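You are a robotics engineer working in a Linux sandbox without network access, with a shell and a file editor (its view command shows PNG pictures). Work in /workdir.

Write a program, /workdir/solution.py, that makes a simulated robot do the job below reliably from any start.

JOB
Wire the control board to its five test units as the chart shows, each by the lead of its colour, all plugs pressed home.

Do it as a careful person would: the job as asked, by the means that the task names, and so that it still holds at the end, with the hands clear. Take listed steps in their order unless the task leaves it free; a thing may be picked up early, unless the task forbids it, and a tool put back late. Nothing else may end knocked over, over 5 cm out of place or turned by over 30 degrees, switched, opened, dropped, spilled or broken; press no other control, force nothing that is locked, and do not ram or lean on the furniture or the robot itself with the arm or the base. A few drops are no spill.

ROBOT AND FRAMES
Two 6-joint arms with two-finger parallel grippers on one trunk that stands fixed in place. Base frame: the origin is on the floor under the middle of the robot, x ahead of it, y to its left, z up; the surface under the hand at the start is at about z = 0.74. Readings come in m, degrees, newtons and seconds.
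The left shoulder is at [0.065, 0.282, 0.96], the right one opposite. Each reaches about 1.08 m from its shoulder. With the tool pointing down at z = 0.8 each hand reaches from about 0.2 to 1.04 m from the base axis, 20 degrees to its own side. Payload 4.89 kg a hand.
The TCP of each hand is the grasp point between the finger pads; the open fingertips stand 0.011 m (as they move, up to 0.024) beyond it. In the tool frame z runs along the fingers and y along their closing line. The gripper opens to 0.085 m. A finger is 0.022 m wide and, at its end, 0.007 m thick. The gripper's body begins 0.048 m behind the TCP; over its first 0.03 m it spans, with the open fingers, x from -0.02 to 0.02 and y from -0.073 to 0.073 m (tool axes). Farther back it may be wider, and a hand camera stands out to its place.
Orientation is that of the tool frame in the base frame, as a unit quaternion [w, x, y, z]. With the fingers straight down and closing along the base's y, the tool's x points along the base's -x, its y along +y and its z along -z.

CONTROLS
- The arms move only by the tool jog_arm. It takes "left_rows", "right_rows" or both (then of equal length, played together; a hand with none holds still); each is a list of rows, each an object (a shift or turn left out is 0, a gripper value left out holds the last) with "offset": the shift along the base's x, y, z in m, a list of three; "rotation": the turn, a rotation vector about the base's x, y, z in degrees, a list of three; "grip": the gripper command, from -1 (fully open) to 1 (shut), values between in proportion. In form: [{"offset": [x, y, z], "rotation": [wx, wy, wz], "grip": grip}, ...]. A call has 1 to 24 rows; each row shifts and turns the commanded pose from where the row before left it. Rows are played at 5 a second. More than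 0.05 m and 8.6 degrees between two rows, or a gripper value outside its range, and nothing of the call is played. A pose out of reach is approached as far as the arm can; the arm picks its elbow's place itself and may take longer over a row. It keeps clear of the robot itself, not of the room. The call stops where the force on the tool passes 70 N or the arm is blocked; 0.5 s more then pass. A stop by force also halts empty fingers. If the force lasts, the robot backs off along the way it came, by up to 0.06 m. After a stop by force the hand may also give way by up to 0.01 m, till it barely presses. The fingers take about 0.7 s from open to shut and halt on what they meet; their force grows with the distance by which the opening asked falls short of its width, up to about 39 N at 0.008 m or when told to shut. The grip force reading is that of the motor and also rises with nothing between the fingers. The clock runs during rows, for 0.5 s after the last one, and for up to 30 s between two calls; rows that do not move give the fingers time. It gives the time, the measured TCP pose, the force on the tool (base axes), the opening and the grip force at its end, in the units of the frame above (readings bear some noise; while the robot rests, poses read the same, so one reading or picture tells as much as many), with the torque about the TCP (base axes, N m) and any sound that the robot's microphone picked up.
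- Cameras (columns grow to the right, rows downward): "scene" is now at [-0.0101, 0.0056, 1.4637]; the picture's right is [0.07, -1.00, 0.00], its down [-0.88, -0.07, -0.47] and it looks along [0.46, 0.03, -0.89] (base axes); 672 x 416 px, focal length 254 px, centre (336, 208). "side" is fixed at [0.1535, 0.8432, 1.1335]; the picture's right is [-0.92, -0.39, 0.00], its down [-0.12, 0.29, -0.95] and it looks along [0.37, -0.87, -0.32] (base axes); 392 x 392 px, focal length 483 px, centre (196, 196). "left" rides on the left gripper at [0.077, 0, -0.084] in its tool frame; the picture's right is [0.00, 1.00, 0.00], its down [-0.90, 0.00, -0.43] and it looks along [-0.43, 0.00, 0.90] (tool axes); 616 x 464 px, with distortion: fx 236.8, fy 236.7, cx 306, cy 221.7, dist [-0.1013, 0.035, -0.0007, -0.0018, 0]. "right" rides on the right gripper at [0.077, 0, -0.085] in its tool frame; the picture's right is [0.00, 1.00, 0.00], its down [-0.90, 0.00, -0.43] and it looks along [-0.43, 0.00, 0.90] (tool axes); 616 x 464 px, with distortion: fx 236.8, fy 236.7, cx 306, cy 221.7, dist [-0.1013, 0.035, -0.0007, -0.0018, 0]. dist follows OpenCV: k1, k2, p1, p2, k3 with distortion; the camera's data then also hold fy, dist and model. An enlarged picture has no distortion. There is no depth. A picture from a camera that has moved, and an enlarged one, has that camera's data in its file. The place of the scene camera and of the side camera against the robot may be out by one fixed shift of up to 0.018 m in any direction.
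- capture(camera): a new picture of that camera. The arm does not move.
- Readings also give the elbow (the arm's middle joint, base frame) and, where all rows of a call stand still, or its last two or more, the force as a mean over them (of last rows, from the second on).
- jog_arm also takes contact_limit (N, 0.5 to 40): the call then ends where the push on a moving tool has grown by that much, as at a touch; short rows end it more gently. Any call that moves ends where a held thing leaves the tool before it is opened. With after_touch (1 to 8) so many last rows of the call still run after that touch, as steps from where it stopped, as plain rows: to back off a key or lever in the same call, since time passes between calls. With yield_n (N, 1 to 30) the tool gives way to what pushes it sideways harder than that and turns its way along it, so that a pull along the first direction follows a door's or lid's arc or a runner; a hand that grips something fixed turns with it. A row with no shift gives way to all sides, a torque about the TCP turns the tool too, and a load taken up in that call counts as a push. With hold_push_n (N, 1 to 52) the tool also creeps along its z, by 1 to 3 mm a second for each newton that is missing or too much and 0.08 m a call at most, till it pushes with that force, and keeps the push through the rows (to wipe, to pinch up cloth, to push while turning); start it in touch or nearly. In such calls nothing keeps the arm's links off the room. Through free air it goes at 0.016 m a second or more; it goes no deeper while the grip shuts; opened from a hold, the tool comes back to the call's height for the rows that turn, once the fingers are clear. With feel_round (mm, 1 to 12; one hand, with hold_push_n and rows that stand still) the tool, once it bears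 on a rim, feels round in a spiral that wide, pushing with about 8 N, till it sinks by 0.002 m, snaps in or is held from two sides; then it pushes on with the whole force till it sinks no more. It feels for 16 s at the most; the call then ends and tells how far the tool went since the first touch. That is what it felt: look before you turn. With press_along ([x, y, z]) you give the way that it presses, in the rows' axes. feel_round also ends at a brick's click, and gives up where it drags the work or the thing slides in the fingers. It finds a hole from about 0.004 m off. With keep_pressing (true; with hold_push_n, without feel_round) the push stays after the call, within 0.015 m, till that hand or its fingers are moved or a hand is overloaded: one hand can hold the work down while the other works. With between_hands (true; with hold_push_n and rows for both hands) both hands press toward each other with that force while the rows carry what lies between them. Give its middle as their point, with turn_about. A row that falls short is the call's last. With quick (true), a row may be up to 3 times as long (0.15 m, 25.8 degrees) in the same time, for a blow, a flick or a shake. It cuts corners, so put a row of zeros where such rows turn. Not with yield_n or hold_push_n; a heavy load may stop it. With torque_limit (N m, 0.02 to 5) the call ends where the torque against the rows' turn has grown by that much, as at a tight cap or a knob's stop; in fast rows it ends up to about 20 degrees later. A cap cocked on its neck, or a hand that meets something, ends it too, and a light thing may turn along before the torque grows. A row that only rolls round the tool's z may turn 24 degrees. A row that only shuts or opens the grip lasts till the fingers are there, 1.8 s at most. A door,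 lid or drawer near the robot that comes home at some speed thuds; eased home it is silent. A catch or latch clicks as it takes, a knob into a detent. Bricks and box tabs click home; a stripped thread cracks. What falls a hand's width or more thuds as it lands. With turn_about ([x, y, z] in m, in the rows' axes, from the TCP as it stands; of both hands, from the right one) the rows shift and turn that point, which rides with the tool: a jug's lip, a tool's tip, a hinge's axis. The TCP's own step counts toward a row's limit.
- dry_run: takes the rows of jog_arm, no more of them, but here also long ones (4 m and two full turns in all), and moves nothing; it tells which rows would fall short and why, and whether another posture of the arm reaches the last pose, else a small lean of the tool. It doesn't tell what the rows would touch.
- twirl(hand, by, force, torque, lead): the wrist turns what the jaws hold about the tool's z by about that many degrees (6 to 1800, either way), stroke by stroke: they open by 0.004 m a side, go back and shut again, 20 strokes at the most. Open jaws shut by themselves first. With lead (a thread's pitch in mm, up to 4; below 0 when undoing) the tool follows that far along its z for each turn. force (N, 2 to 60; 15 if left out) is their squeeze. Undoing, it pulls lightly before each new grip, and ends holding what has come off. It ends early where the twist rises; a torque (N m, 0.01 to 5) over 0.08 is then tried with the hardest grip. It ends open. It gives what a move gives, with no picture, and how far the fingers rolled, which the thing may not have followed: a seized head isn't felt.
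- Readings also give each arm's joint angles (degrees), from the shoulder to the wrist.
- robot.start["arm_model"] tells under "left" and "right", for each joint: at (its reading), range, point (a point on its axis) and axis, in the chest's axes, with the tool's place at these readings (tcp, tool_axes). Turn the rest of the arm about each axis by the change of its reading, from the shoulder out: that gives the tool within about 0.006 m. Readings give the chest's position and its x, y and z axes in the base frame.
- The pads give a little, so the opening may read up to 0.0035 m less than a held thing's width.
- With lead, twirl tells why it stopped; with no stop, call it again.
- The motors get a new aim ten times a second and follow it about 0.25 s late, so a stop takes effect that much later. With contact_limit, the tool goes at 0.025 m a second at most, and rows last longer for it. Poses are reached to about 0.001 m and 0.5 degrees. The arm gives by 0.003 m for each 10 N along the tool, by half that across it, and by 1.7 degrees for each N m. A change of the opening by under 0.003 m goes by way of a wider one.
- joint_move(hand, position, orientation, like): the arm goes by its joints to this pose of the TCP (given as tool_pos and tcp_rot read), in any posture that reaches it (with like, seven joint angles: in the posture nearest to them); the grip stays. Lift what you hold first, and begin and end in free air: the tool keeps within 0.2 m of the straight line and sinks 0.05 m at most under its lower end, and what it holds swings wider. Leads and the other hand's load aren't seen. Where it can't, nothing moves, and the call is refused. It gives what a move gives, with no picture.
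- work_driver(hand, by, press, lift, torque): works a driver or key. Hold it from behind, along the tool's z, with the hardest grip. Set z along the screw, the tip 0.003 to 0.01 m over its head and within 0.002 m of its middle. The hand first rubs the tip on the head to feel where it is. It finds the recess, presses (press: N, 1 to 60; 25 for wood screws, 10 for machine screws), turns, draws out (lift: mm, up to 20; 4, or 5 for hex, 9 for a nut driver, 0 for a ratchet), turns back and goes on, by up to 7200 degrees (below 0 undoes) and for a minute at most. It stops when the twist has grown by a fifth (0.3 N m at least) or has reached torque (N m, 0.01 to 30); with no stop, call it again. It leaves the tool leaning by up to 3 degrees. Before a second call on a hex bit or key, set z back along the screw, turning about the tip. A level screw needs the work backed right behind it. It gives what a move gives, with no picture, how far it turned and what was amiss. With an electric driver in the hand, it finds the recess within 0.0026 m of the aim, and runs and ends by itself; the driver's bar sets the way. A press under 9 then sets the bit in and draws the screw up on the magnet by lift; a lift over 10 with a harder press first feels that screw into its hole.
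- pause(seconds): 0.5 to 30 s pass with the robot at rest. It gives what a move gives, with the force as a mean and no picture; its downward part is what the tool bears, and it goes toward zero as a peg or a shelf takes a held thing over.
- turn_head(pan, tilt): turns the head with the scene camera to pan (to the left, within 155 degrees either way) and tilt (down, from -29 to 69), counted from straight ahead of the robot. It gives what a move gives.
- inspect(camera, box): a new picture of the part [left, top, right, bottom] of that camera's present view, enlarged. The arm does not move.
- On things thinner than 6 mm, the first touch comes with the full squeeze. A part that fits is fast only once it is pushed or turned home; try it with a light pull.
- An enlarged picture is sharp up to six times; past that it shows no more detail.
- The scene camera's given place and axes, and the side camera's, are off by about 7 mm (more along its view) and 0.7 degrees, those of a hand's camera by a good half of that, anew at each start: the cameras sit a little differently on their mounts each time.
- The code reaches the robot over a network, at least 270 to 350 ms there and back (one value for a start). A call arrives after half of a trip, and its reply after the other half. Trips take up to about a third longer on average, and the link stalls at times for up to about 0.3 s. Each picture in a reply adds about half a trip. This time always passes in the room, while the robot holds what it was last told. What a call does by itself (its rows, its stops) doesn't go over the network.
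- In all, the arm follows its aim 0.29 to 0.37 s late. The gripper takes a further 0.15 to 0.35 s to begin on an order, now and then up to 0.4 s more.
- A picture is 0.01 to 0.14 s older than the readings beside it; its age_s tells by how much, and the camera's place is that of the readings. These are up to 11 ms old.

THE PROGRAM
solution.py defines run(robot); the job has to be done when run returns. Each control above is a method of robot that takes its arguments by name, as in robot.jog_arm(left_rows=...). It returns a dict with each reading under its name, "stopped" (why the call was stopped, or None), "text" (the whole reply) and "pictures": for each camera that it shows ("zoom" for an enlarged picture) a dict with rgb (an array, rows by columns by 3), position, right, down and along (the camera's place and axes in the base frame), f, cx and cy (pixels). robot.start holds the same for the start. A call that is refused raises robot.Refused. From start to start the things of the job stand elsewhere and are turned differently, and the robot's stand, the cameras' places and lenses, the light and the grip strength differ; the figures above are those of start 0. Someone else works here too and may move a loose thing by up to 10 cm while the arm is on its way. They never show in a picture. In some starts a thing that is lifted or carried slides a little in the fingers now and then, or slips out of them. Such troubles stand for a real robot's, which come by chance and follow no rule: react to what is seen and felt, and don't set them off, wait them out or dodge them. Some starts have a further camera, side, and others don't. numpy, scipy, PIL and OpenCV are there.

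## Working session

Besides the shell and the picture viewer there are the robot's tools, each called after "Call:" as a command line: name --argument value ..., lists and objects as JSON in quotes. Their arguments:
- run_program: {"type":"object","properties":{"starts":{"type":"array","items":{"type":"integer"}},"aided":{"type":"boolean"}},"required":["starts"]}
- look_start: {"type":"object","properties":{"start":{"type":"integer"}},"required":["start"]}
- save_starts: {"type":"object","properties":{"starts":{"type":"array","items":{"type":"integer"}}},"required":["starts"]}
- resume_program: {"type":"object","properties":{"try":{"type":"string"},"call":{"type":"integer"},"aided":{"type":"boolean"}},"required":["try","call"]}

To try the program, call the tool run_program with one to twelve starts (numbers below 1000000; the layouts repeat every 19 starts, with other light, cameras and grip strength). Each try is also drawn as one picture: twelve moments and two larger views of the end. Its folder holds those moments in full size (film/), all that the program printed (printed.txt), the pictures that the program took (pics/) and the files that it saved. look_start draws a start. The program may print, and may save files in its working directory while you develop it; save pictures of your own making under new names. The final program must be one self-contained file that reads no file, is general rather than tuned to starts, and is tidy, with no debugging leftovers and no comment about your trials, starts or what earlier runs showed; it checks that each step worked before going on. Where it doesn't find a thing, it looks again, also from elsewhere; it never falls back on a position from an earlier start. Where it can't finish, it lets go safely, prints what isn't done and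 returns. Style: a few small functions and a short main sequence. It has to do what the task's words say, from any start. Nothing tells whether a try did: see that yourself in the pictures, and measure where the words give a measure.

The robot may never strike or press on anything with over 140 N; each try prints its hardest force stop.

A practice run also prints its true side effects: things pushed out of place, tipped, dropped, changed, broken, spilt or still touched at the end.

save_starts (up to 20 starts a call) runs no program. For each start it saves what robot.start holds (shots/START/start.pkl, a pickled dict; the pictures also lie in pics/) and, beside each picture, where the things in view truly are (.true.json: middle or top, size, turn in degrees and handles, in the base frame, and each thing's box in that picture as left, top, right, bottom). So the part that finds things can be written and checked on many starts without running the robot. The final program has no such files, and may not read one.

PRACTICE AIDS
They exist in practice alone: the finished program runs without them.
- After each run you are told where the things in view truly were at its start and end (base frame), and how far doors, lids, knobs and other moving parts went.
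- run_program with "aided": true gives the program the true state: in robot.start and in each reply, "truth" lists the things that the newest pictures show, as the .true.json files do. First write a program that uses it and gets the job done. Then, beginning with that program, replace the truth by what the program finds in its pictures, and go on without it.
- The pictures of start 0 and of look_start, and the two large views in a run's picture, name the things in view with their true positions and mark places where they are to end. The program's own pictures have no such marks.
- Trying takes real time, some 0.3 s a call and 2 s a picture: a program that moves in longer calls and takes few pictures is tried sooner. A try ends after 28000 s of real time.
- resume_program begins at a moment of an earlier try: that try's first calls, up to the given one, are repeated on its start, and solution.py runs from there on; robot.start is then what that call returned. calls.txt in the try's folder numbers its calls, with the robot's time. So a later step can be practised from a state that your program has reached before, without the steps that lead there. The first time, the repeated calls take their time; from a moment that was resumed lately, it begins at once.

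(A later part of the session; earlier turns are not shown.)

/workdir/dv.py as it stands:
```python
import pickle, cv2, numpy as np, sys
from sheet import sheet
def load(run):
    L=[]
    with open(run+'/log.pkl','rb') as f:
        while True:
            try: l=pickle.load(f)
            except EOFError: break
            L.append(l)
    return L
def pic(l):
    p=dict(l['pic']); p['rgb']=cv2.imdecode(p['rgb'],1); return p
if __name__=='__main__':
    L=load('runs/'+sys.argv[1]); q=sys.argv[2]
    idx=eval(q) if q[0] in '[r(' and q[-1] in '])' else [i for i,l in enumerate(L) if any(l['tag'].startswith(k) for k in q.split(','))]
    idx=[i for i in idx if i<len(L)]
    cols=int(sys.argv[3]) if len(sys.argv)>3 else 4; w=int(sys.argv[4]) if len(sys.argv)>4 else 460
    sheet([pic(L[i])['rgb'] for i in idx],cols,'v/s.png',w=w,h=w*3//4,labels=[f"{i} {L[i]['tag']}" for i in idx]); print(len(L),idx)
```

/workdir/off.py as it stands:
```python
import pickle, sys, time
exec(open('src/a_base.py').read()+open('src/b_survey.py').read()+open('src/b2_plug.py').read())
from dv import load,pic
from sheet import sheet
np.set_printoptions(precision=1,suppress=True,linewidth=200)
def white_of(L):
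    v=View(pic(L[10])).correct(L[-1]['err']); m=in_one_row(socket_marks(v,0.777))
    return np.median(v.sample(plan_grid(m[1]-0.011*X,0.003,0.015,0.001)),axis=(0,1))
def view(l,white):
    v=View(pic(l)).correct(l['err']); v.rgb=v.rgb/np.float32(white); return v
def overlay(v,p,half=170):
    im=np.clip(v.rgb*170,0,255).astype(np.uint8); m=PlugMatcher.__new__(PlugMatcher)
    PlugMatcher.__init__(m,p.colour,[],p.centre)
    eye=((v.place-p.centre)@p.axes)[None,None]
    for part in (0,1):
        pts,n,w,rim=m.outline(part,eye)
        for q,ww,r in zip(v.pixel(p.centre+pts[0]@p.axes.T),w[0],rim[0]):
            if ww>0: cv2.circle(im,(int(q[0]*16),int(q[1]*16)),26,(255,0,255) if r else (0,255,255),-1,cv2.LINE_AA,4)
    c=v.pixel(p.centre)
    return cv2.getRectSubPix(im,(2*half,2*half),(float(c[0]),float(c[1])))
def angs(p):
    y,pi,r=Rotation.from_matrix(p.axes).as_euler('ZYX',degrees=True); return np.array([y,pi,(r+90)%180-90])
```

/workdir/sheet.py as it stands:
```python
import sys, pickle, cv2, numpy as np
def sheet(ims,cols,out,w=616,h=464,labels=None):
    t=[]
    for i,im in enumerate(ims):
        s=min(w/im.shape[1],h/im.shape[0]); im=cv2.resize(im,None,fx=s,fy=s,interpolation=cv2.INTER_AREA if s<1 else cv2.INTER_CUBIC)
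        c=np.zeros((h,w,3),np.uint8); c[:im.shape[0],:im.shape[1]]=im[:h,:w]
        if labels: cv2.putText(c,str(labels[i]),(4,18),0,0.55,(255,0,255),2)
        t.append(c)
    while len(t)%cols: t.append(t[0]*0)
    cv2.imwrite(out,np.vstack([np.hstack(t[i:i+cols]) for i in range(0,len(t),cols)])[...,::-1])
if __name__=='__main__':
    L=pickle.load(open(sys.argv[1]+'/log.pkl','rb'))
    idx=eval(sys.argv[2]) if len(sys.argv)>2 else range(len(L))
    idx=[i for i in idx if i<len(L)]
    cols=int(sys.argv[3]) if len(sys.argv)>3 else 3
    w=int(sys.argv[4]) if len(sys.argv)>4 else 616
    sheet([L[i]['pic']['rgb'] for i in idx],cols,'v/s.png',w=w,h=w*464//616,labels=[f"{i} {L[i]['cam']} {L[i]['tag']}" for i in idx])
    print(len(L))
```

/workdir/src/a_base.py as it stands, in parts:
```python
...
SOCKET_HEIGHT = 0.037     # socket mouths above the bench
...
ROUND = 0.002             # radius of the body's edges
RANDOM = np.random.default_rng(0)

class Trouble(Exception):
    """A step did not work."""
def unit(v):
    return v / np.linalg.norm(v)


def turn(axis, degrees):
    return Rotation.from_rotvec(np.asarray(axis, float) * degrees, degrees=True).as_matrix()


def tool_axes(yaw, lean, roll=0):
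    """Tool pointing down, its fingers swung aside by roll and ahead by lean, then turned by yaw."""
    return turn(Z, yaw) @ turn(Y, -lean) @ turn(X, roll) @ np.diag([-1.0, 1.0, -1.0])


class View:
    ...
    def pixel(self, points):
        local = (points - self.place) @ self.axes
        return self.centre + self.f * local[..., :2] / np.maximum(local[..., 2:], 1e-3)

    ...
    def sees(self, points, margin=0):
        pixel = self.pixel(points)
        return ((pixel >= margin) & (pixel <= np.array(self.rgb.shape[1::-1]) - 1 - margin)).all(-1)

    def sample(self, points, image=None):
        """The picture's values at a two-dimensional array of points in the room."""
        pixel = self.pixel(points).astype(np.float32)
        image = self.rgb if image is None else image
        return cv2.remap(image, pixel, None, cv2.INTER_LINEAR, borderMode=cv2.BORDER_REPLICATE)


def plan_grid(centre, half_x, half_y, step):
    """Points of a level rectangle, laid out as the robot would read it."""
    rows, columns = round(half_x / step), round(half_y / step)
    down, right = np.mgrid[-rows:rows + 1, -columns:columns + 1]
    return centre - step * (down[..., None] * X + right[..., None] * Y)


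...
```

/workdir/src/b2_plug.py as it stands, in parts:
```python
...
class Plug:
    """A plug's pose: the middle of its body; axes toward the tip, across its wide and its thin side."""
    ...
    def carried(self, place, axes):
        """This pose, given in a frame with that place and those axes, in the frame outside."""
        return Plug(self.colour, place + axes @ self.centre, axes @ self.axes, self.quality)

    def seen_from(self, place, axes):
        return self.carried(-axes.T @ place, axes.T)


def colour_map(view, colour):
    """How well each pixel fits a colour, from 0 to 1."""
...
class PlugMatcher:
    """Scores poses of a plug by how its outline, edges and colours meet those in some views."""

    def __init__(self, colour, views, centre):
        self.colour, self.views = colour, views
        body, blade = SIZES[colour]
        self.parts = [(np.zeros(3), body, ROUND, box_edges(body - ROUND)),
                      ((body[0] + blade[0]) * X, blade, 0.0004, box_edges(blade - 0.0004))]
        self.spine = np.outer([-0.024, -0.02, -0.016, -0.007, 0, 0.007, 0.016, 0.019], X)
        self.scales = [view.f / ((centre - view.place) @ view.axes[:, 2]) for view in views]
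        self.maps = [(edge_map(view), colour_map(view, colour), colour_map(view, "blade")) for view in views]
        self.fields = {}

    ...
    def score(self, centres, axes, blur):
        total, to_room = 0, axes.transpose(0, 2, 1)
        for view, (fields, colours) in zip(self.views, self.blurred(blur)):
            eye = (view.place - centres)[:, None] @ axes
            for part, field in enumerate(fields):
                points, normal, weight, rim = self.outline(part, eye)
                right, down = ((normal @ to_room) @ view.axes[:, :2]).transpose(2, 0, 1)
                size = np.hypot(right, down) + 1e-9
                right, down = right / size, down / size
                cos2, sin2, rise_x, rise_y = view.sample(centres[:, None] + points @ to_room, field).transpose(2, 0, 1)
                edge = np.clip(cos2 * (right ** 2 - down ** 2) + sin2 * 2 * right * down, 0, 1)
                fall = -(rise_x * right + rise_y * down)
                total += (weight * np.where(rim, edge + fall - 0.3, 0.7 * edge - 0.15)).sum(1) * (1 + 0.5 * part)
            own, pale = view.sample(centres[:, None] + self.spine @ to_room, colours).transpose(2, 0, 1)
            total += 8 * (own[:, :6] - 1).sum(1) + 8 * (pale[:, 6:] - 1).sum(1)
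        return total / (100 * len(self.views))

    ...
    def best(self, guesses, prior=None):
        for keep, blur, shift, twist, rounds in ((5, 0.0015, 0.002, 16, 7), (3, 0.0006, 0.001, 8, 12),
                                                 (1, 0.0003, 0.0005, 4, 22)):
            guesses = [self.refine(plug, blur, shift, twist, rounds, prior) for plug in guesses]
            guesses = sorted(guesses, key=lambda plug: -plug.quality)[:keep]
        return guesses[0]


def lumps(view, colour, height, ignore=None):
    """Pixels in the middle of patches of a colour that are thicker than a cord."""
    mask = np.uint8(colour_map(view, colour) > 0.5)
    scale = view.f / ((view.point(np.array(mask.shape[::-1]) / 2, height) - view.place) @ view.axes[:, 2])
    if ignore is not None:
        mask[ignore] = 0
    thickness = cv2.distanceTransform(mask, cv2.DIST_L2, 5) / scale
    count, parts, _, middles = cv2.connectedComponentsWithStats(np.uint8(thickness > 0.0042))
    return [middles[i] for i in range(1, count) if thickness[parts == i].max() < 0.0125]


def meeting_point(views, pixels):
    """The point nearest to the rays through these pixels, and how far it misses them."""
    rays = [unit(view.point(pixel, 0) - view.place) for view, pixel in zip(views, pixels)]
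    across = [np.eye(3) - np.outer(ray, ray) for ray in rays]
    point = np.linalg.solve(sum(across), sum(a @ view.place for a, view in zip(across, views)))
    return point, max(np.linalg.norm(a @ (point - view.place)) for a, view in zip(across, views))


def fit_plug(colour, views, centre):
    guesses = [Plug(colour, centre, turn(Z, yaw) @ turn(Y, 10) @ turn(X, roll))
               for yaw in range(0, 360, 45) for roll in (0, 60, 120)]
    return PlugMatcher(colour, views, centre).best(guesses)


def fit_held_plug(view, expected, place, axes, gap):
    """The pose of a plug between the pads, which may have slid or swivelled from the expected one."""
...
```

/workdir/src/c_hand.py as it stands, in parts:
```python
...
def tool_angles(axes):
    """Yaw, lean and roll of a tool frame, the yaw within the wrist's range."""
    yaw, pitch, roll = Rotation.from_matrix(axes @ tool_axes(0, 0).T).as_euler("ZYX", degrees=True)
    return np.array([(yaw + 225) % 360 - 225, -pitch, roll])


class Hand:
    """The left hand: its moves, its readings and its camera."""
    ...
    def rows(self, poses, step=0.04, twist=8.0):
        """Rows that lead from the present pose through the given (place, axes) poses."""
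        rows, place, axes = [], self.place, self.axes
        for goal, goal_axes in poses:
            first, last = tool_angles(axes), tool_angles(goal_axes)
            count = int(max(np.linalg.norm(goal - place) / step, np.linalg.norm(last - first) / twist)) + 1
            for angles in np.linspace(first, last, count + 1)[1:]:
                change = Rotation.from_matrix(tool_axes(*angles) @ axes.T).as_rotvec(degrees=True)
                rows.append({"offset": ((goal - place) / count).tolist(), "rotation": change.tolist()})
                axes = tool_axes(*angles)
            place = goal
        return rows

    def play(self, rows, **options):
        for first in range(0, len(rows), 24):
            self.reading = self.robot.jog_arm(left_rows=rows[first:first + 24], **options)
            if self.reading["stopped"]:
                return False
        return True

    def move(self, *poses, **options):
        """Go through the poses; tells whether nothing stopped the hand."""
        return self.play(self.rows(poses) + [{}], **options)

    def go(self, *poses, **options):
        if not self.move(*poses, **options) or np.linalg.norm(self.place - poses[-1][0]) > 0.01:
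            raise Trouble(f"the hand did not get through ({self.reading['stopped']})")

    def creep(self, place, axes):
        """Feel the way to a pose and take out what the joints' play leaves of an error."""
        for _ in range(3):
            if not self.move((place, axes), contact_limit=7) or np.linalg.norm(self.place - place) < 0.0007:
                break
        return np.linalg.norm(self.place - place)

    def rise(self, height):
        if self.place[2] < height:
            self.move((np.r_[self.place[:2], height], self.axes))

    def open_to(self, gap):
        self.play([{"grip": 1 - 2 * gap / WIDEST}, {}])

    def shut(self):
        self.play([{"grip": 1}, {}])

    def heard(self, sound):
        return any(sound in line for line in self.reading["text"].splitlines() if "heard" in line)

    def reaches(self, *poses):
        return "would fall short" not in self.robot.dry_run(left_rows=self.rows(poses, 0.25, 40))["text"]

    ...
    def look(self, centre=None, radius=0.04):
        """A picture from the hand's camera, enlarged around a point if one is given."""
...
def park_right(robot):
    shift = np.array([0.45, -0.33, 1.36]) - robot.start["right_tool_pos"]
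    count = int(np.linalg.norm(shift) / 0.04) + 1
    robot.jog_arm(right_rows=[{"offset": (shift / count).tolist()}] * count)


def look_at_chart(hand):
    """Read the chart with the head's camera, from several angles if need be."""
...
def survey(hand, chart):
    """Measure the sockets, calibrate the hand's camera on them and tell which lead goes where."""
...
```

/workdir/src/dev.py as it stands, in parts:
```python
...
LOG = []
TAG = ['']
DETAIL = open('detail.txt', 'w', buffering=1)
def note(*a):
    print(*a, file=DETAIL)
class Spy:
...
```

```bash
cd /workdir; python3 - <<'E'
a=open('src/a_base.py').read()
a=a.replace('''RANDOM = np.random''','''WIDEST = 0.085            # the gripper's full opening
FINGER_END = 0.0235       # how far the nearly shut fingers reach beyond the TCP
# The hand's cross-sections: distance behind the finger ends, half width, reach beyond the pad, room to keep.
SECTIONS = np.array([[0, 0.011, 0.007, 0.0012], [0.009, 0.011, 0.0105, 0.0015], [0.032, 0.011, 0.012, 0.002],
                     [0.042, 0.02, 0.032, 0.003], [0.075, 0.02, 0.062, 0.008], [0.105, 0.036, 0.062, 0.012],
                     [0.135, 0.045, 0.04, 0.015], [0.32, 0.06, 0.05, 0.02]])
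# Corners of what stands about a socket, from the middle of its mouth.
HOUSING = np.array([[-0.039, -0.036, -0.05], [0.09, 0.036, 0]])
FITTINGS = {"port": np.array([[-0.056, -0.038, -0.05], [0.09, 0.038, -0.028]]),
            "unit": np.array([[0.032, -0.04, -0.05], [0.09, 0.04, 0.048]])}
SEATED = np.array([[-0.0065, -0.008, 0], [0.0065, 0.008, 0.036]])
RANDOM = np.random''')
open('src/a_base.py','w').write(a)
b=open('src/b2_plug.py').read()
b=b.replace('''    def __init__(self, colour, views, centre):
        self.colour, self.views = colour, views
''','''    def __init__(self, colour, views, centre, seated=False):
        self.colour, self.views, self.seated = colour, views, seated
''')
b=b.replace('''            for part, field in enumerate(fields):
''','''            for part, field in enumerate(fields[:1] if self.seated else fields):
''')
b=b.replace('''8 * (pale[:, 6:] - 1).sum(1)
''','''8 * (pale[:, 6:] - 1).sum(1) * (not self.seated)
''')
old=b[b.index('def lumps('):b.index('def meeting_point(')]
new='''def lumps(view, colour, centre, reach):
    """Places, at the centre's height, of patches of a colour that are thicker than a cord."""
    step = max(reach / 300, 0.0003)
    grid = plan_grid(centre, reach, reach, step)
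    mask = (view.sample(grid, colour_map(view, colour)) > 0.5) & view.sees(grid)
    thickness = cv2.distanceTransform(np.uint8(mask), cv2.DIST_L2, 5) * step
    count, parts = cv2.connectedComponents(np.uint8(thickness > 0.0044))
    return [grid[parts == i].mean(0) for i in range(1, count) if 0.0048 < thickness[parts == i].max() < 0.014]


'''
b=b.replace(old,new)
old=b[b.index('def meeting_point('):b.index('def fit_plug(')]
new='''def meeting_point(views, points):
    """The point nearest to each view's line of sight through its point, and how far it misses them."""
    rays = [unit(point - view.place) for view, point in zip(views, points)]
    across = [np.eye(3) - np.outer(ray, ray) for ray in rays]
    point = np.linalg.solve(sum(across), sum(a @ view.place for a, view in zip(across, views)))
    return point, max(np.linalg.norm(a @ (point - view.place)) for a, view in zip(across, views))


'''
b=b.replace(old,new)
b=b.rstrip('\n')+'''


def fit_again(view, plug):
    """The pose of a lying plug that may have been nudged since it was measured."""
    def prior(centres, frames):
        misfits = [(centres - plug.centre)[:, 2] / 0.004, np.linalg.norm(centres - plug.centre, axis=1) / 0.04,
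                   np.linalg.norm(frames - plug.axes, axis=(1, 2)) / 0.8]
        return np.square(misfits).sum(0)

    guesses = [Plug(plug.colour, plug.centre + shift, plug.axes) for shift in 0.004 * np.array([0 * X, X, -X, Y, -Y])]
    return PlugMatcher(plug.colour, [view], plug.centre).best(guesses, prior)


def standing_out(view, home):
    """How far a plug stands out of its socket, and how well it is seen there."""
    heights, shifts = np.arange(-0.003, 0.01, 0.0002), np.arange(-0.0008, 0.001, 0.0004)
    centres = np.array([home.centre + height * Z + shift * Y for height in heights for shift in shifts])
    matcher = PlugMatcher(home.colour, [view], home.centre, seated=True)
    scores = matcher.score(centres, np.tile(home.axes, (len(centres), 1, 1)), 0.0004)
    return centres[scores.argmax(), 2] - home.centre[2], scores.max()


'''
open('src/b2_plug.py','w').write(b)
E
cat > src/d_plan.py <<'E'
# ---------------------------------------------------------------- planning grips

def hand_points(gap):
    """Points of the hand in the tool's frame, and the room that each needs."""
    points = []
    for behind in np.r_[0:0.05:0.005, 0.05:0.32:0.013]:
        half, reach, room = (np.interp(behind, SECTIONS[:, 0], column) for column in SECTIONS.T[1:])
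        inner = gap / 2 if behind < 0.06 else 0
        points += [(x, side * y, FINGER_END - behind, room) for x in np.linspace(-half, half, 4)
                   for y in np.linspace(inner, gap / 2 + reach, 3) for side in (-1, 1)]
    points += [(x, y, z, 0.008) for x, y, z in product((0.05, 0.075, 0.097), (-0.025, 0, 0.025), (-0.08, -0.11))]
    return np.array(points)[:, :3], np.array(points)[:, 3]


class Bench:
    """The sockets, keyed by (colour, end), which of them hold a plug, and the room left to the hand."""

    def __init__(self, wiring):
        self.sockets = {(colour, end): socket for colour, pair in wiring.items()
                        for end, socket in zip(("port", "unit"), pair)}
        self.filled = set()
        self.row, self.middle, self.top = np.mean(list(self.sockets.values()), 0)
        self.table = self.top - SOCKET_HEIGHT

    def colours(self):
        """The leads from right to left, so that the hand stays free to come from the left."""
        last = {colour: socket[1] for (colour, _), socket in sorted(self.sockets.items(), key=lambda item: item[1][1])}
        return sorted(last, key=last.get)

    def ends(self, colour, filled=False):
        keys = [key for key in self.sockets if key[0] == colour and (key in self.filled) == filled]
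        return sorted(keys, key=lambda key: self.sockets[key][1])

    def home(self, key, flip=1):
        """A plug's pose when it is pressed home; it fits either way round."""
        return Plug(key[0], self.sockets[key] + 0.0118 * Z, np.array([-Z, flip * Y, flip * X]).T)

    def on_row(self, point, margin=0.0):
        return any(((HOUSING[0] - margin <= point - socket) & (point - socket <= HOUSING[1] + margin))[:2].all()
                   for socket in self.sockets.values())

    def room(self, place, axes, gap, without=None):
        """The hand's least spare room at a pose; below zero it comes too near to something."""
        boxes = [socket + shape for key, socket in self.sockets.items() for shape in (HOUSING, FITTINGS[key[1]])]
        low, high = np.swapaxes(boxes + [self.sockets[key] + SEATED for key in self.filled - {without}], 0, 1)
        points, needed = hand_points(gap)
        points = place + points @ axes.T
        height = points[:, 2] - self.table
        to_chart = np.maximum(self.row + 0.09 + 0.5 * height - points[:, 0], height - 0.27)
        near = points[height < 0.12, None]
        to_boxes = np.full(len(points), 1.0)
        to_boxes[height < 0.12] = np.maximum(low - near, near - high).max(2).min(1)
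        return (np.min([height, to_chart, to_boxes], 0) - needed).min()


class Grip:
    """A way to take a plug: from which face, how far off square, how steeply from behind and how deep."""

    def __init__(self, face, skew, slant, depth):
        self.face, self.skew, self.slant, self.depth = face, skew, slant, depth

    def pose(self, plug, skew=None):
        """The tool's pose: the fingers end short of the body's front, and the camera sees the blade."""
        side = plug.axes @ turn(X, self.face + (self.skew if skew is None else skew))
        cos, sin = np.cos(np.radians(self.slant)), np.sin(np.radians(self.slant))
        place = [0.0085 - FINGER_END * cos - 0.011 * sin, 0, FINGER_END * sin + 0.011 * cos - self.depth]
        return plug.centre + side @ place, side @ tool_axes(180, self.slant - 90)

    def held(self, plug):
        """The plug in the tool's frame once the pads have squared it."""
        return plug.seen_from(*self.pose(plug, 0))

    def opening(self, plug):
        return 2 * np.abs(self.pose(plug)[1][:, 1] @ plug.axes) @ plug.body + 0.012

    def awkwardness(self, plug):
        closing = self.pose(plug)[1][:, 1]
        return (self.skew / 14) ** 2 + ((self.slant - 37) / 12) ** 2 + (0.011 - self.depth) / 0.005 + 2 * closing[2] ** 2


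def width_of(held):
    return 2 * np.abs(held.axes[1]) @ held.body


def tool_pose(held, goal):
    """The tool's pose that puts a held plug at the goal."""
    axes = goal.axes @ held.axes.T
    return goal.centre - axes @ held.centre, axes


def way_in(bench, place, axes):
    """Poses on the way to a socket: where the plug is looked at over the bare bench, then ever nearer."""
    back = -unit(axes[:, 2] * [1, 1, 0])
    showing = np.array([bench.row - 0.13, place[1] + 0.025 * back[1], bench.table + 0.145])
    return [(showing, tool_axes(tool_angles(axes)[0], -15)),
            (place + 0.02 * back + 0.06 * Z, axes), (place + 0.02 * back + 0.028 * Z, axes)]


def way_down(bench, place, axes):
    return [(np.r_[place[:2], bench.table + 0.2], axes), (place + 0.04 * Z, axes)]


def seating_pose(hand, bench, held, key):
    """A tool pose that seats a held plug, from the front or else from a side; None if there is none."""
    poses = [tool_pose(held, bench.home(key, flip)) for flip in (1, -1)]
    for place, axes in sorted(poses, key=lambda pose: pose[1][1, 2] - pose[1][0, 2]):
        if axes[0, 2] > -0.3 and bench.room(place, axes, width_of(held) + 0.007, key) > -0.001 \
                and hand.reaches(*way_in(bench, place, axes), (place, axes)):
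            return place, axes
    return None


def possible_grips(bench, plug, slants, spread):
    """Grips with room for the hand, the handiest first; spread varies the choice after a failure."""
    grips = []
    for face, skew, slant in product((0, 90, 180, 270), (0, -8, 8, -16, 16, -24, 24), slants):
        axes = Grip(face, skew, slant, 0).pose(plug)[1]
        if axes[2, 2] < -0.35 and abs(axes[2, 1]) < 0.75:
            choices = (Grip(face, skew, slant, depth) for depth in (0.011, 0.008, 0.0062, 0.005, 0.004, 0.003))
            grips.append(next((grip for grip in choices if bench.room(*grip.pose(plug), grip.opening(plug)) > 0), None))
    return sorted(filter(None, grips), key=lambda grip: grip.awkwardness(plug) + spread * RANDOM.random())


def can_take(hand, bench, plug, grip):
    place, axes = grip.pose(plug)
    return hand.reaches(*way_down(bench, place, axes), (place, axes))


def plan_grip(hand, bench, plug, spread):
    """A grip and an empty socket that the plug can be seated in with it; None if there are none."""
    grips = possible_grips(bench, plug, (25, 31, 37, 44, 52), spread)
    for key in bench.ends(plug.colour):
        seatable = {}
        for grip in grips[:30]:
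            kind = grip.face, grip.slant
            if kind not in seatable:
                seatable[kind] = seating_pose(hand, bench, grip.held(plug), key) is not None
            if seatable[kind] and can_take(hand, bench, plug, grip):
                return grip, key
    return None


E
cat > src/e_work.py <<'E'
# ---------------------------------------------------------------- finding loose plugs

def plug_spots(hand, bench, colour, station):
    """Where loose plugs of a colour may lie, the likeliest first."""
    hand.rise(bench.table + 0.22)
    x, y = np.array([bench.row - 0.04, bench.middle]) + station
    hand.move((np.array([x, y, bench.table + 0.28]), tool_axes(0, -15)))
    spots = []
    for side in (-0.19, 0.19):
        centre = np.array([x - 0.1, y + side, bench.table + 0.01])
        view = hand.look(centre, 0.2)
        for spot in lumps(view, colour, centre, 0.3):
            raised = view.point(view.pixel(spot), bench.top + 0.01)
            spot = raised if bench.on_row(raised) else spot
            seated = [unit(bench.home(key).centre - view.place) for key in bench.ends(colour, filled=True)]
            if all(np.linalg.norm(np.cross(spot - view.place, ray)) > 0.014 for ray in seated) \
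                    and all(np.linalg.norm(spot - other) > 0.012 for other in spots) and abs(spot[1]) < 0.55:
                spots.append(spot)
    return sorted(spots, key=lambda spot: spot[0] + max(abs(spot[1] - bench.middle) - 0.33, 0) * 3)


def measure_plug(hand, bench, colour, spot):
    """The pose of the plug at about this spot, from two views; None if there is no plug."""
    views = []
    for side in sorted((-0.09, 0.09), key=lambda side: abs(spot[1] + side - hand.place[1])):
        hand.move((np.array([spot[0] + 0.05, spot[1] + side, bench.table + 0.22]), tool_axes(0, -10)))
        views.append(hand.look(spot, 0.045))
    meetings = [meeting_point(views, pair) for pair in product(*(lumps(view, colour, spot, 0.06) for view in views))]
    centres = [point for point, miss in meetings if miss < 0.004 and -0.003 < point[2] - bench.table < 0.12]
    plug = fit_plug(colour, views, min(centres or [spot], key=lambda point: np.linalg.norm(point - spot)))
    is_seated = any(np.linalg.norm(plug.centre - bench.home(key).centre) < 0.008 for key in bench.filled)
    return plug if plug.quality > 0.55 and not is_seated else None


def loose_plugs(hand, bench, colour, other_first):
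    """The lead's loose plugs, one by one; looks from further places till all of them are found."""
    found, tried = [], []
    for station in ((0, 0), (-0.08, -0.2), (-0.08, 0.2), (0.14, 0)):
        spots = plug_spots(hand, bench, colour, station)[:5]
        if other_first and len(bench.ends(colour)) == 2:
            spots[:2] = spots[:2][::-1]
        for spot in spots:
            if any(np.linalg.norm(spot - other) < 0.006 for other in tried):
                continue
            tried.append(spot)
            plug = measure_plug(hand, bench, colour, spot)
            if plug and all(np.linalg.norm(plug.centre - other.centre) > 0.008 for other in found):
                found.append(plug)
                yield plug
                if len(found) == len(bench.ends(colour)):
                    return


# ---------------------------------------------------------------- handling plugs

def pick_up(hand, bench, plug, grip):
    """Take a plug and lift it; gives its expected pose in the tool's frame."""
    hand.open_to(grip.opening(plug))
    hand.go(*way_down(bench, *grip.pose(plug)))
    plug = fit_again(hand.look(plug.centre, 0.03), plug)
    place, axes = grip.pose(plug)
    if plug.quality < 0.3 or bench.room(place, axes, grip.opening(plug)) < -0.002:
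        raise Trouble("the plug has moved")
    hand.creep(place + 0.012 * Z, axes)
    if hand.creep(place, axes) > 0.008:
        raise Trouble("something is in the fingers' way")
    held = grip.held(plug)
    held.centre += (place - hand.place) @ axes * [1, 0, 1]
    hand.shut()
    hand.rise(bench.table + 0.145)
    if hand.gap < 0.003:
        raise Trouble("the fingers missed the plug")
    return held


def measure_held(hand, expected):
    """The pose that the plug really has between the pads."""
    if abs(hand.gap - 0.0145) > 0.0028:
        raise Trouble("the plug is not square between the pads")
    outside = expected.carried(hand.place, hand.axes)
    plug = fit_held_plug(hand.look(outside.centre, 0.026), outside, hand.place, hand.axes, hand.gap)
    held = plug.seen_from(hand.place, hand.axes)
    if held.quality < 0.3:
        raise Trouble("the plug is not seen between the pads")
    across = held.axes[:, np.abs(held.axes[1]).argmax()]
    square = Rotation.align_vectors([Y * np.sign(across[1])], [across])[0].as_matrix()
    return Plug(held.colour, held.centre * [1, 0, 1], square @ held.axes, held.quality)


def press_in(hand, place, axes, sweep):
    """Feel for the socket and press; tells whether the plug snapped home. A sweep pushes cords off the mouth."""
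    if sweep:
        ahead = unit(axes[:, 2] * [1, 1, 0])
        hand.move((place - 0.018 * ahead + 0.006 * Z, axes), contact_limit=3)
        place = np.r_[place[:2], np.clip(hand.place[2] - 0.01, place[2] - 0.002, place[2] + 0.001)]
        hand.move((place - 0.018 * ahead + 0.011 * Z, axes), (place + 0.004 * ahead + 0.011 * Z, axes), contact_limit=9)
    hand.creep(place + 0.0115 * Z, axes)
    hand.play([{}] * 5, hold_push_n=16, feel_round=6, press_along=[0, 0, -1])
    return hand.heard("snap")


def let_go(hand, bench):
    """Open a little and back out along the fingers, clear of the cords."""
    hand.open_to(hand.gap + 0.009)
    out = hand.place - 0.045 * hand.axes[:, 2]
    hand.move((out, hand.axes), (out - 0.06 * hand.axes[:, 2] * [1, 1, 0.3], hand.axes))


def plug_in(hand, bench, held, key):
    """Seat the held plug; it is measured anew before each try."""
    place, axes = seating_pose(hand, bench, held, key) or (None, None)
    for attempt in range(3):
        if place is None:
            break
        hand.go(way_in(bench, place, axes)[0])
        held = measure_held(hand, held)
        place, axes = seating_pose(hand, bench, held, key) or (None, None)
        if place is None:
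            break
        hand.go(*way_in(bench, place, axes)[1:])
        if press_in(hand, place, axes, sweep=attempt > 0):
            bench.filled.add(key)
            return let_go(hand, bench)
        hand.go((hand.place + 0.02 * Z, axes), way_in(bench, place, axes)[1])
    raise Trouble("the plug did not go in")


def lay_down(hand, bench, held, drag=False):
    """Put the held plug on the open bench; drag first lifts the whole lead out of its place."""
    seated = bench.ends(held.colour, filled=True)
    anchor = bench.sockets[(seated or bench.ends(held.colour))[0]]
    spot = np.array([bench.row - 0.18, anchor[1] if seated else hand.place[1], bench.table + 0.075])
    spot[:2] = np.clip(spot[:2] + RANDOM.uniform(-0.025, 0.025, 2), [0.27, -0.27], [0.4, 0.27])
    axes = tool_axes(0 if seated else -50, np.clip(-np.degrees(np.arcsin(held.axes[2, 0])), -55, 0))
    hand.rise(bench.table + 0.145)
    if drag:
        hand.move((np.r_[hand.place[:2] - [0.1, 0], bench.table + 0.42], tool_axes(0, -10)),
                  (spot - 0.18 * Y + 0.3 * Z, axes))
    hand.move((spot + 0.07 * Z, axes), (spot, axes))
    hand.move((spot - 0.047 * Z, axes), contact_limit=5)
    hand.open_to(0.04)


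def unplug(hand, bench, key):
    """Pull a seated plug out again, to start its lead afresh."""
    plug = bench.home(key)
    for slant in (37, 28):
        grip = Grip(180, 0, slant, 0.009)
        if seating_pose(hand, bench, grip.held(plug), key):
            place, axes = grip.pose(plug)
            ahead = unit(axes[:, 2] * [1, 1, 0])
            hand.open_to(0.025)
            hand.go(way_in(bench, place, axes)[0], (place - 0.05 * ahead + 0.02 * Z, axes))
            hand.creep(place + 0.001 * Z, axes)
            hand.shut()
            bench.filled.discard(key)
            hand.move((place + 0.03 * Z, axes), (place - 0.02 * ahead + 0.06 * Z, axes), way_in(bench, place, axes)[0])
            return lay_down(hand, bench, grip.held(plug), drag=True)
    raise Trouble("the seated plug is out of reach")


def connect_one(hand, bench, colour, failures):
    """One try at seating a plug of this lead, or at least at laying it where it can be taken better."""
    spread, plugs = 1.5 * min(failures, 2), []
    for plug in loose_plugs(hand, bench, colour, other_first=failures % 2):
        plugs.append(plug)
        plan = plan_grip(hand, bench, plug, spread)
        if plan:
            held = pick_up(hand, bench, plug, plan[0])
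            try:
                return plug_in(hand, bench, held, plan[1])
            except Trouble:
                if hand.gap > 0.003:
                    lay_down(hand, bench, held)
                raise
    for plug in plugs:
        for grip in possible_grips(bench, plug, (37, 52, 70, 90), spread)[:25]:
            if can_take(hand, bench, plug, grip):
                lay_down(hand, bench, pick_up(hand, bench, plug, grip))
                raise Trouble("the plug had to be laid elsewhere first")
    for key in bench.ends(colour, filled=True):
        unplug(hand, bench, key)
    raise Trouble("no plug was found that can be taken")


def connect_lead(hand, bench, colour):
    failures = 0
    while bench.ends(colour) and failures < 8:
        try:
            connect_one(hand, bench, colour, failures)
        except Trouble as trouble:
            failures += 1
            print(f"{colour} lead: {trouble}")


def check_seated(hand, bench):
    """Look at each seated plug again; those that are not home count as loose."""
    hand.rise(bench.table + 0.22)
    for key in sorted(bench.filled, key=lambda key: bench.sockets[key][1]):
        home = bench.home(key)
        for aside in (0, -0.06, 0.06):
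            hand.move((home.centre + [-0.1, aside, 0.17], tool_axes(0, 12)))
            out, quality = standing_out(hand.look(home.centre, 0.03), home)
            if out < 0.002 and quality > 0.15:
                break
        else:
            bench.filled.discard(key)


def run(robot):
    hand = Hand(robot)
    try:
        park_right(robot)
        bench = Bench(survey(hand, look_at_chart(hand)))
    except Trouble as trouble:
        print(f"Nothing is wired: {trouble}.")
        return
    for _ in range(3):
        for colour in bench.colours():
            connect_lead(hand, bench, colour)
        check_seated(hand, bench)
        if len(bench.filled) == len(bench.sockets):
            break
    hand.move((np.array([bench.row - 0.1, 0.25, bench.table + 0.3]), tool_axes(0, 0)))
    missing = [" ".join(key) for key in bench.sockets if key not in bench.filled]
    print("Not plugged in: " + ", ".join(missing) if missing else "All five leads are plugged in.")
E
```

```text
(no output)
```

```bash
cd /workdir; python3 - <<'E'
c=open('src/c_hand.py').read()
c=c.replace('''            count = int(max(np.linalg.norm(goal - place) / step, np.linalg.norm(last - first) / twist)) + 1
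''','''            yaw, lean, roll = np.abs(last - first)
            count = int(max(np.linalg.norm(goal - place) / step, np.hypot(yaw + roll, lean) / twist)) + 1
''')
open('src/c_hand.py','w').write(c)
o=open('off.py').read()
o=o.replace("+open('src/b2_plug.py').read())","+open('src/b2_plug.py').read()+open('src/c_hand.py').read()+open('src/d_plan.py').read()+open('src/e_work.py').read())")
open('off.py','w').write(o)
E
cat >> src/dev.py <<'E'

import builtins, time, traceback
EVENTS = []
def print(*a, file=None):
    if file is None: EVENTS.append(' '.join(map(str, a))); file = DETAIL; a = ('>>>',) + a
    builtins.print(*a, file=file)
SPY = []
def _angs(p):
    y, pi, r = Rotation.from_matrix(p.axes).as_euler('ZYX', degrees=True); return np.array([y, pi, (r + 90) % 180 - 90]).round(0)
def _err(p):
    T = [t for t in (SPY[0].truth or []) if t['name'] == p.colour + ' plug']
    if not T: return ''
    t = min(T, key=lambda t: np.linalg.norm(t['centre'] - p.centre))
    tilt = np.degrees(np.arccos(abs(p.axes[2, 0])))
    return f"ERR {((p.centre - t['centre']) * 1e3).round(1)} dtilt {tilt - t['tilt']:.0f}"
def _show(v):
    if isinstance(v, Plug): return f"{v.colour}{v.centre.round(4)}{_angs(v)} q{v.quality:.2f}"
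    if isinstance(v, Grip): return f"Grip({v.face},{v.skew},{v.slant},{v.depth})"
    if isinstance(v, (tuple, list)): return '(' + ', '.join(_show(x) for x in v) + ')'
    if isinstance(v, np.ndarray): return str(v.round(4)) if v.ndim == 1 else 'axes' + str(tool_angles(v).round(0))
    if isinstance(v, (Hand, Bench, View)): return ''
    return str(v)
def _wrap(name, tag=True):
    f = globals()[name]
    def g(*a, **k):
        old = TAG[0]
        col = [x if isinstance(x, str) else x.colour for x in a if isinstance(x, (str, Plug))]
        if tag: TAG[0] = name + ' ' + ''.join(col[:1]); note(name, *[_show(x) for x in a], k or '')
        t0 = time.process_time()
        try: r = f(*a, **k)
        finally: TAG[0] = old
        note('=', name, _show(r), _err(r) if isinstance(r, Plug) and r.centre[2] > 0.5 else '', f'cpu {time.process_time() - t0:.1f}')
        with open('res.pkl', 'ab') as o:
            pickle.dump((name, len(LOG), [vars(x) if isinstance(x, (Plug, Grip)) else x for x in (*a, r) if not isinstance(x, (Hand, Bench, View, list, tuple))]), o)
        return r
    globals()[name] = g
for _n in 'plug_spots measure_plug plan_grip pick_up measure_held press_in let_go lay_down unplug check_seated'.split(): _wrap(_n)
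for _n in 'fit_plug fit_again fit_held_plug standing_out'.split(): _wrap(_n, False)
_run, _init, _binit = run, Hand.__init__, Bench.__init__
def _hinit(s, robot):
    _init(s, robot)
    if SPY[0].hand is None: SPY[0].hand = s
def _bi(s, wiring):
    _binit(s, wiring); pickle.dump((wiring, SPY[0].hand.white), open('wiring.pkl', 'wb'))
Hand.__init__ = _hinit; Bench.__init__ = _bi
def run(robot):
    SPY.append(Spy(robot))
    try: _run(SPY[0])
    except Exception: EVENTS.append(traceback.format_exc()[-600:])
    builtins.print(f"t={SPY[0].last['time_s']} calls={SPY[0].n}", '; '.join(e.replace(' lead: the', ':') for e in EVENTS)[:900])
E
sed -i 's/^    print(\*a, file=DETAIL)$/    builtins.print(*a, file=DETAIL)/; s/^import pickle, sys$/import pickle, sys, builtins/' src/dev.py
cat > build.sh <<'E'
#!/bin/sh
cd /workdir/src
cat a_base.py b_survey.py b2_plug.py c_hand.py d_plan.py e_work.py $1 > ../solution.py
python3 -m py_compile ../solution.py && wc -l ../solution.py
E
chmod +x build.sh; ./build.sh dev.py
cat > t12.py <<'E'
from off import *
class H:
    def reaches(s,*p): return True
S=lambda y:np.array([0.45,y,0.777])
B=Bench(dict(brown=(S(.064),S(.15)),yellow=(S(.032),S(-.14)),red=(S(0),S(.23)),blue=(S(-.032),S(-.26)),white=(S(-.064),S(-.2))))
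print(B.colours(),B.ends('red'),B.ends('white'))
def show(p):
    t0=time.time(); r=plan_grip(H(),B,p,0)
    if not r: print(angs(p),p.centre*1e3,None,'%.1f'%(time.time()-t0)); return
    g,k=r; sp=seating_pose(H(),B,g.held(p),k)
    print(angs(p),p.centre*1e3,vars(g),k,'pick',tool_angles(g.pose(p)[1]),'op %.3f'%g.opening(p),'seat',tool_angles(sp[1]),(sp[0]-B.sockets[k])*1e3,'room %.1f'%(1e3*B.room(*sp,0.02,k)),'%.1f'%(time.time()-t0))
for c in B.colours():
    show(Plug(c,np.array([0.3,0.1,0.7465]),turn(Z,90)))
    B.filled.add(B.ends(c)[0])
    for yaw,pitch,roll,x,z in ((180,10,0,0.33,0.75),(150,20,45,0.36,0.755),(120,0,90,0.37,0.748),(180,30,90,0.385,0.757),(90,0,45,0.3,0.749),(90,0,0,0.395,0.7465)):
        show(Plug(c,np.array([x,-0.1,z]),turn(Z,yaw)@turn(Y,pitch)@turn(X,roll)))
    B.filled.add(B.ends(c)[0])
    if c=='blue': B.filled|={('yellow','port'),('yellow','unit')} if 0 else set()
E
python3 t12.py | sed "s/'//g" | cut -c1-190
```

```text
1054 ../solution.py
[white, blue, yellow, brown, red] [(red, port), (red, unit)] [(white, unit), (white, port)]
[90.  0.  0.] [300.  100.  746.5] {face: 0, skew: 0, slant: 37, depth: 0.005} (white, unit) pick [-90. -53.   0.] op 0.025 seat [ 0. 37.  0.] [-17.9   0.   28.7] room 2.1 0.9
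[180.  10.   0.] [ 330. -100.  750.] {face: 0, skew: 0, slant: 44, depth: 0.008} (white, port) pick [  0. -36.   0.] op 0.025 seat [ 0. 44.  0.] [-16.2   0.   27.8] room 2.1 0.7
[150.  20.  45.] [ 360. -100.  755.] {face: 270, skew: 8, slant: 44, depth: 0.0062} (white, port) pick [ -3.  -17.6  36.4] op 0.026 seat [-90.  44.   0.] [ 0.  18.  27.8] room 1.8 0.9
[120.   0. -90.] [ 370. -100.  748.] None 0.8
[180.  30. -90.] [ 385. -100.  757.] {face: 270, skew: 0, slant: 44, depth: 0.011} (white, port) pick [  0. -16.   0.] op 0.025 seat [-90.  44.   0.] [ 0.  13.2 27.8] room 2.1 0.6
[90.  0. 45.] [ 300. -100.  749.] None 0.9
[90.  0.  0.] [ 395.  -100.   746.5] None 0.9
[90.  0.  0.] [300.  100.  746.5] {face: 0, skew: 0, slant: 37, depth: 0.005} (blue, unit) pick [-90. -53.   0.] op 0.025 seat [ 0. 37.  0.] [-17.9   0.   28.7] room 2.1 0.9
[180.  10.   0.] [ 330. -100.  750.] {face: 0, skew: 0, slant: 44, depth: 0.008} (blue, port) pick [  0. -36.   0.] op 0.025 seat [ 0. 44.  0.] [-16.2   0.   27.8] room 1.0 0.8
[150.  20.  45.] [ 360. -100.  755.] {face: 270, skew: 8, slant: 44, depth: 0.0062} (blue, port) pick [ -3.  -17.6  36.4] op 0.026 seat [-90.  44.   0.] [ 0.  18.  27.8] room -1.0 1.1
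[120.   0. -90.] [ 370. -100.  748.] None 1.0
[180.  30. -90.] [ 385. -100.  757.] {face: 270, skew: 0, slant: 44, depth: 0.011} (blue, port) pick [  0. -16.   0.] op 0.025 seat [-90.  44.   0.] [ 0.  13.2 27.8] room -1.0 0.6
[90.  0. 45.] [ 300. -100.  749.] None 0.9
[90.  0.  0.] [ 395.  -100.   746.5] None 0.8
[90.  0.  0.] [300.  100.  746.5] {face: 0, skew: 0, slant: 37, depth: 0.005} (yellow, unit) pick [-90. -53.   0.] op 0.025 seat [ 0. 37.  0.] [-17.9   0.   28.7] room 2.1 0.9
[180.  10.   0.] [ 330. -100.  750.] {face: 0, skew: 0, slant: 44, depth: 0.008} (yellow, port) pick [  0. -36.   0.] op 0.025 seat [ 0. 44.  0.] [-16.2   0.   27.8] room 2.1 0.8
[150.  20.  45.] [ 360. -100.  755.] {face: 270, skew: 24, slant: 37, depth: 0.0062} (yellow, port) pick [-10.8 -29.7  22.8] op 0.029 seat [-90.  37.   0.] [-0.  16.7 28.7] room -1.0 0.9
[120.   0. -90.] [ 370. -100.  748.] None 1.0
[180.  30. -90.] [ 385. -100.  757.] {face: 270, skew: 0, slant: 37, depth: 0.008} (yellow, port) pick [  0. -23.   0.] op 0.025 seat [-90.  37.   0.] [ 0.  14.9 28.7] room -1.0 1.1
[90.  0. 45.] [ 300. -100.  749.] None 1.1
[90.  0.  0.] [ 395.  -100.   746.5] None 0.8
[90.  0.  0.] [300.  100.  746.5] {face: 0, skew: 0, slant: 37, depth: 0.005} (brown, port) pick [-90. -53.   0.] op 0.028 seat [ 0. 37.  0.] [-17.9   0.   28.7] room 1.0 0.9
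[180.  10.   0.] [ 330. -100.  750.] {face: 0, skew: 0, slant: 44, depth: 0.008} (brown, unit) pick [  0. -36.   0.] op 0.028 seat [ 0. 44.  0.] [-16.2   0.   27.8] room 2.1 0.9
[150.  20.  45.] [ 360. -100.  755.] None 1.0
[120.   0. -90.] [ 370. -100.  748.] None 1.0
[180.  30. -90.] [ 385. -100.  757.] None 0.7
[90.  0. 45.] [ 300. -100.  749.] None 1.0
[90.  0.  0.] [ 395.  -100.   746.5] None 1.0
[90.  0.  0.] [300.  100.  746.5] {face: 0, skew: 0, slant: 37, depth: 0.005} (red, port) pick [-90. -53.   0.] op 0.028 seat [ 0. 37.  0.] [-17.9  -0.   28.7] room 1.0 0.9
[180.  10.   0.] [ 330. -100.  750.] {face: 0, skew: 0, slant: 44, depth: 0.008} (red, unit) pick [  0. -36.   0.] op 0.028 seat [ 0. 44.  0.] [-16.2   0.   27.8] room 2.1 0.9
[150.  20.  45.] [ 360. -100.  755.] None 1.0
[120.   0. -90.] [ 370. -100.  748.] None 1.0
[180.  30. -90.] [ 385. -100.  757.] None 0.7
[90.  0. 45.] [ 300. -100.  749.] None 1.0
[90.  0.  0.] [ 395.  -100.   746.5] None 1.0
```

```bash
cd /workdir; python3 dv.py 008_start1 "[4,5,10,11]" 4 480
```

```text
98 [4, 5, 10, 11]
```

View /workdir/v/s.png

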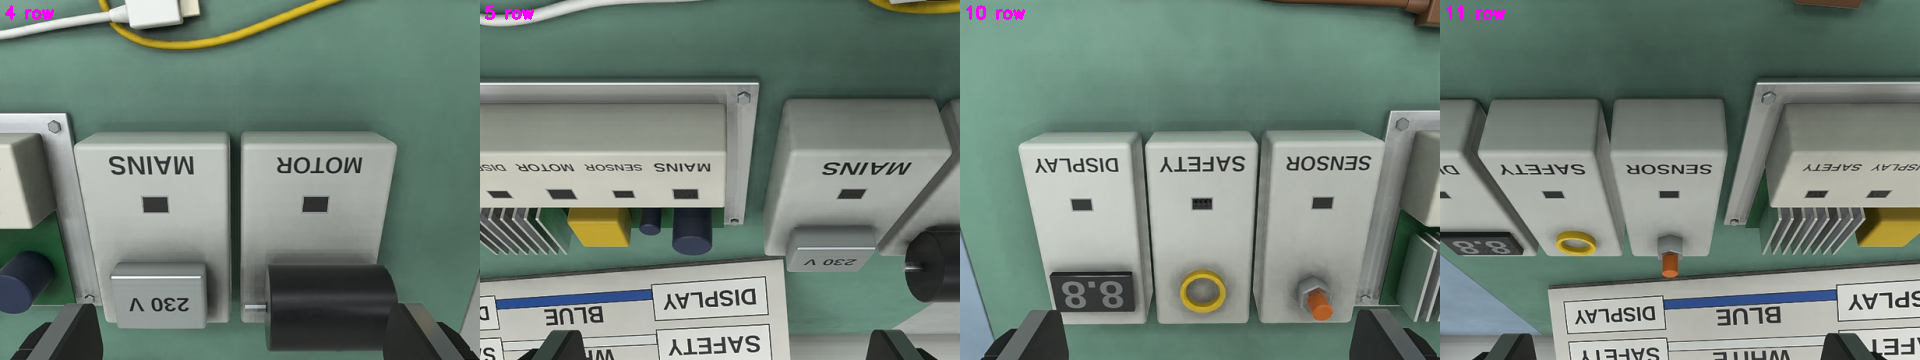

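```bash
cd /workdir; python3 - <<'E'
a=open('src/a_base.py').read()
a=a.replace("[0.042, 0.02, 0.032, 0.003], [0.075, 0.02, 0.062, 0.008], [0.105, 0.036, 0.062, 0.012],","[0.042, 0.014, 0.032, 0.003], [0.075, 0.02, 0.046, 0.006], [0.105, 0.036, 0.056, 0.01],")
a=a.replace("[[0.032, -0.04, -0.05], [0.09, 0.04, 0.048]]","[[0.035, -0.028, -0.05], [0.09, 0.028, 0.044]]")
open('src/a_base.py','w').write(a)
d=open('src/d_plan.py').read()
d=d.replace("(0, -8, 8, -16, 16, -24, 24)","range(-32, 33, 8)").replace("(0.011, 0.008, 0.0062, 0.005, 0.004, 0.003)","(0.011, 0.008, 0.0062, 0.005, 0.0035, 0.002)")
d=d.replace("@ plug.body + 0.012","@ plug.body + 0.011")
open('src/d_plan.py','w').write(d)
E
python3 t12.py | sed "s/'//g" | cut -c1-190 | tail -14
cat > t13.py <<'E'
from off import *
# finder on overview and close views; seated check on 'left' views
for s in (1,2,3,4):
    L=load(f'runs/008_start{s}'); W=white_of(L); out=[]; out2=[]
    for i,l in enumerate(L):
        if l['tag'].startswith('close') and L[i-1]['tag'].startswith('over'):
            col=l['tag'].split()[1]; V=[view(L[j],W) for j in (i,i+1)]
            T=[t for t in l['truth'] if t['name']==col+' plug']
            c=V[0].point(np.array([308,231.]),0.75); t=min(T,key=lambda t:np.linalg.norm(t['centre']-c)); tc=np.array(t['centre'])
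            sp=lumps(view(L[i-1],W),col,np.array([0.35,0.2*np.sign(tc[1]),0.75]),0.3)
            d=min([np.linalg.norm(p-tc) for p in sp] or [1])
            M=[meeting_point(V,pair) for pair in product(*(lumps(v,col,np.r_[tc[:2],0.75],0.06) for v in V))]
            e=min([np.linalg.norm(p-tc) for p,m in M if m<0.004] or [1])
            out.append(f"{i}{col[:2]} n{len(sp)} {d*1e3:.0f}/{e*1e3:.0f}")
        if l['tag'].startswith('left'):
            col=l['tag'].split()[1]; v=view(l,W)
            T=[t for t in l['truth'] if t['name']==col+' plug' and abs(t['centre'][2]-0.79)<0.004 and t['tilt']<8 and v.sees(np.array(t['centre']))]
            for t in T:
                h=Plug(col,np.r_[t['centre'][:2],0.7888],np.array([-Z,Y,X]).T); o,q=standing_out(v,h)
                out2.append(f"{i}{col[:2]} z{t['centre'][2]} out {o*1e3:.1f} q{q:.2f}")
    print(s,' | '.join(out)); print('   ',' | '.join(out2))
E
python3 t13.py
```

```text
[90.  0.  0.] [300.  100.  746.5] {face: 0, skew: 0, slant: 37, depth: 0.005} (brown, port) pick [-90. -53.   0.] op 0.027 seat [ 0. 37.  0.] [-17.9   0.   28.7] room 1.0 0.7
[180.  10.   0.] [ 330. -100.  750.] {face: 0, skew: 0, slant: 44, depth: 0.008} (brown, unit) pick [  0. -36.   0.] op 0.027 seat [ 0. 44.  0.] [-16.2   0.   27.8] room 2.1 0.7
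[150.  20.  45.] [ 360. -100.  755.] None 0.7
[120.   0. -90.] [ 370. -100.  748.] None 1.1
[180.  30. -90.] [ 385. -100.  757.] None 1.0
[90.  0. 45.] [ 300. -100.  749.] {face: 0, skew: -32, slant: 37, depth: 0.002} (brown, unit) pick [-106.6  -51.1  -21. ] op 0.031 seat [ 0. 37.  0.] [-20.9  -0.   28.7] room 2.1 1.0
[90.  0.  0.] [ 395.  -100.   746.5] None 1.0
[90.  0.  0.] [300.  100.  746.5] {face: 0, skew: 0, slant: 37, depth: 0.005} (red, port) pick [-90. -53.   0.] op 0.027 seat [ 0. 37.  0.] [-17.9  -0.   28.7] room 1.0 1.0
[180.  10.   0.] [ 330. -100.  750.] {face: 0, skew: 0, slant: 44, depth: 0.008} (red, unit) pick [  0. -36.   0.] op 0.027 seat [ 0. 44.  0.] [-16.2   0.   27.8] room 2.1 1.0
[150.  20.  45.] [ 360. -100.  755.] None 0.7
[120.   0. -90.] [ 370. -100.  748.] None 0.8
[180.  30. -90.] [ 385. -100.  757.] None 1.0
[90.  0. 45.] [ 300. -100.  749.] {face: 0, skew: -32, slant: 37, depth: 0.002} (red, unit) pick [-106.6  -51.1  -21. ] op 0.031 seat [ 0. 37.  0.] [-20.9  -0.   28.7] room 2.1 0.9
[90.  0.  0.] [ 395.  -100.   746.5] None 1.2
1 13br n2 3/3 | 22br n2 4/0 | 27br n2 4/0 | 32wh n8 4/6 | 41wh n11 81/22 | 50ye n2 6/3 | 59ye n3 2/1 | 68re n2 4/3 | 77re n2 4/3 | 80bl n6 5/3 | 89bl n6 2/1
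    20br z0.788 out -0.6 q0.80 | 75re z0.788 out -0.6 q0.75 | 87bl z0.789 out 0.0 q0.69
2 13br n4 4/6 | 22br n4 1/7 | 31wh n14 4/3 | 40wh n12 4/5 | 45wh n15 3/2 | 50ye n2 7/4 | 59ye n3 3/2 | 64ye n4 3/1 | 69re n2 4/4 | 78re n2 3/1 | 87bl n5 5/5 | 96bl n8 3/3
    20br z0.788 out -0.2 q0.80 | 76re z0.788 out -0.2 q0.79 | 94bl z0.788 out -0.4 q0.70
3 13br n3 4/4 | 22br n3 7/1 | 27br n3 4/2 | 32wh n21 4/2 | 41wh n6 4/1 | 46wh n4 62/1 | 51ye n2 5/3 | 60ye n1 15/1 | 69re n2 5/3 | 78re n4 3/1 | 87bl n1 472/4 | 96bl n4 4/1
    20br z0.792 out 3.2 q0.71 | 39wh z0.788 out 0.4 q0.22 | 85re z0.789 out -0.2 q0.79 | 94bl z0.788 out -1.0 q0.73 | 103bl z0.788 out -0.8 q0.73
4 13br n2 4/4 | 22br n3 7/4 | 27br n4 5/5 | 36wh n10 4/4 | 45wh n11 4/2 | 48ye n2 5/3 | 57ye n2 9/2 | 66re n2 4/4 | 75re n2 2/1 | 84bl n2 3/3 | 93bl n3 5/2
    20br z0.788 out -1.0 q0.67 | 43wh z0.788 out -0.6 q0.33 | 73re z0.788 out -1.0 q0.82 | 91bl z0.788 out -1.2 q0.74 | 100bl z0.788 out -1.4 q0.71
```

```bash
cd /workdir; sed -i 's/self.sockets\[key\] + 0.0118 \* Z/self.sockets[key] + 0.0113 * Z/' src/d_plan.py; ./build.sh dev.py
```

```text
1054 ../solution.py
```

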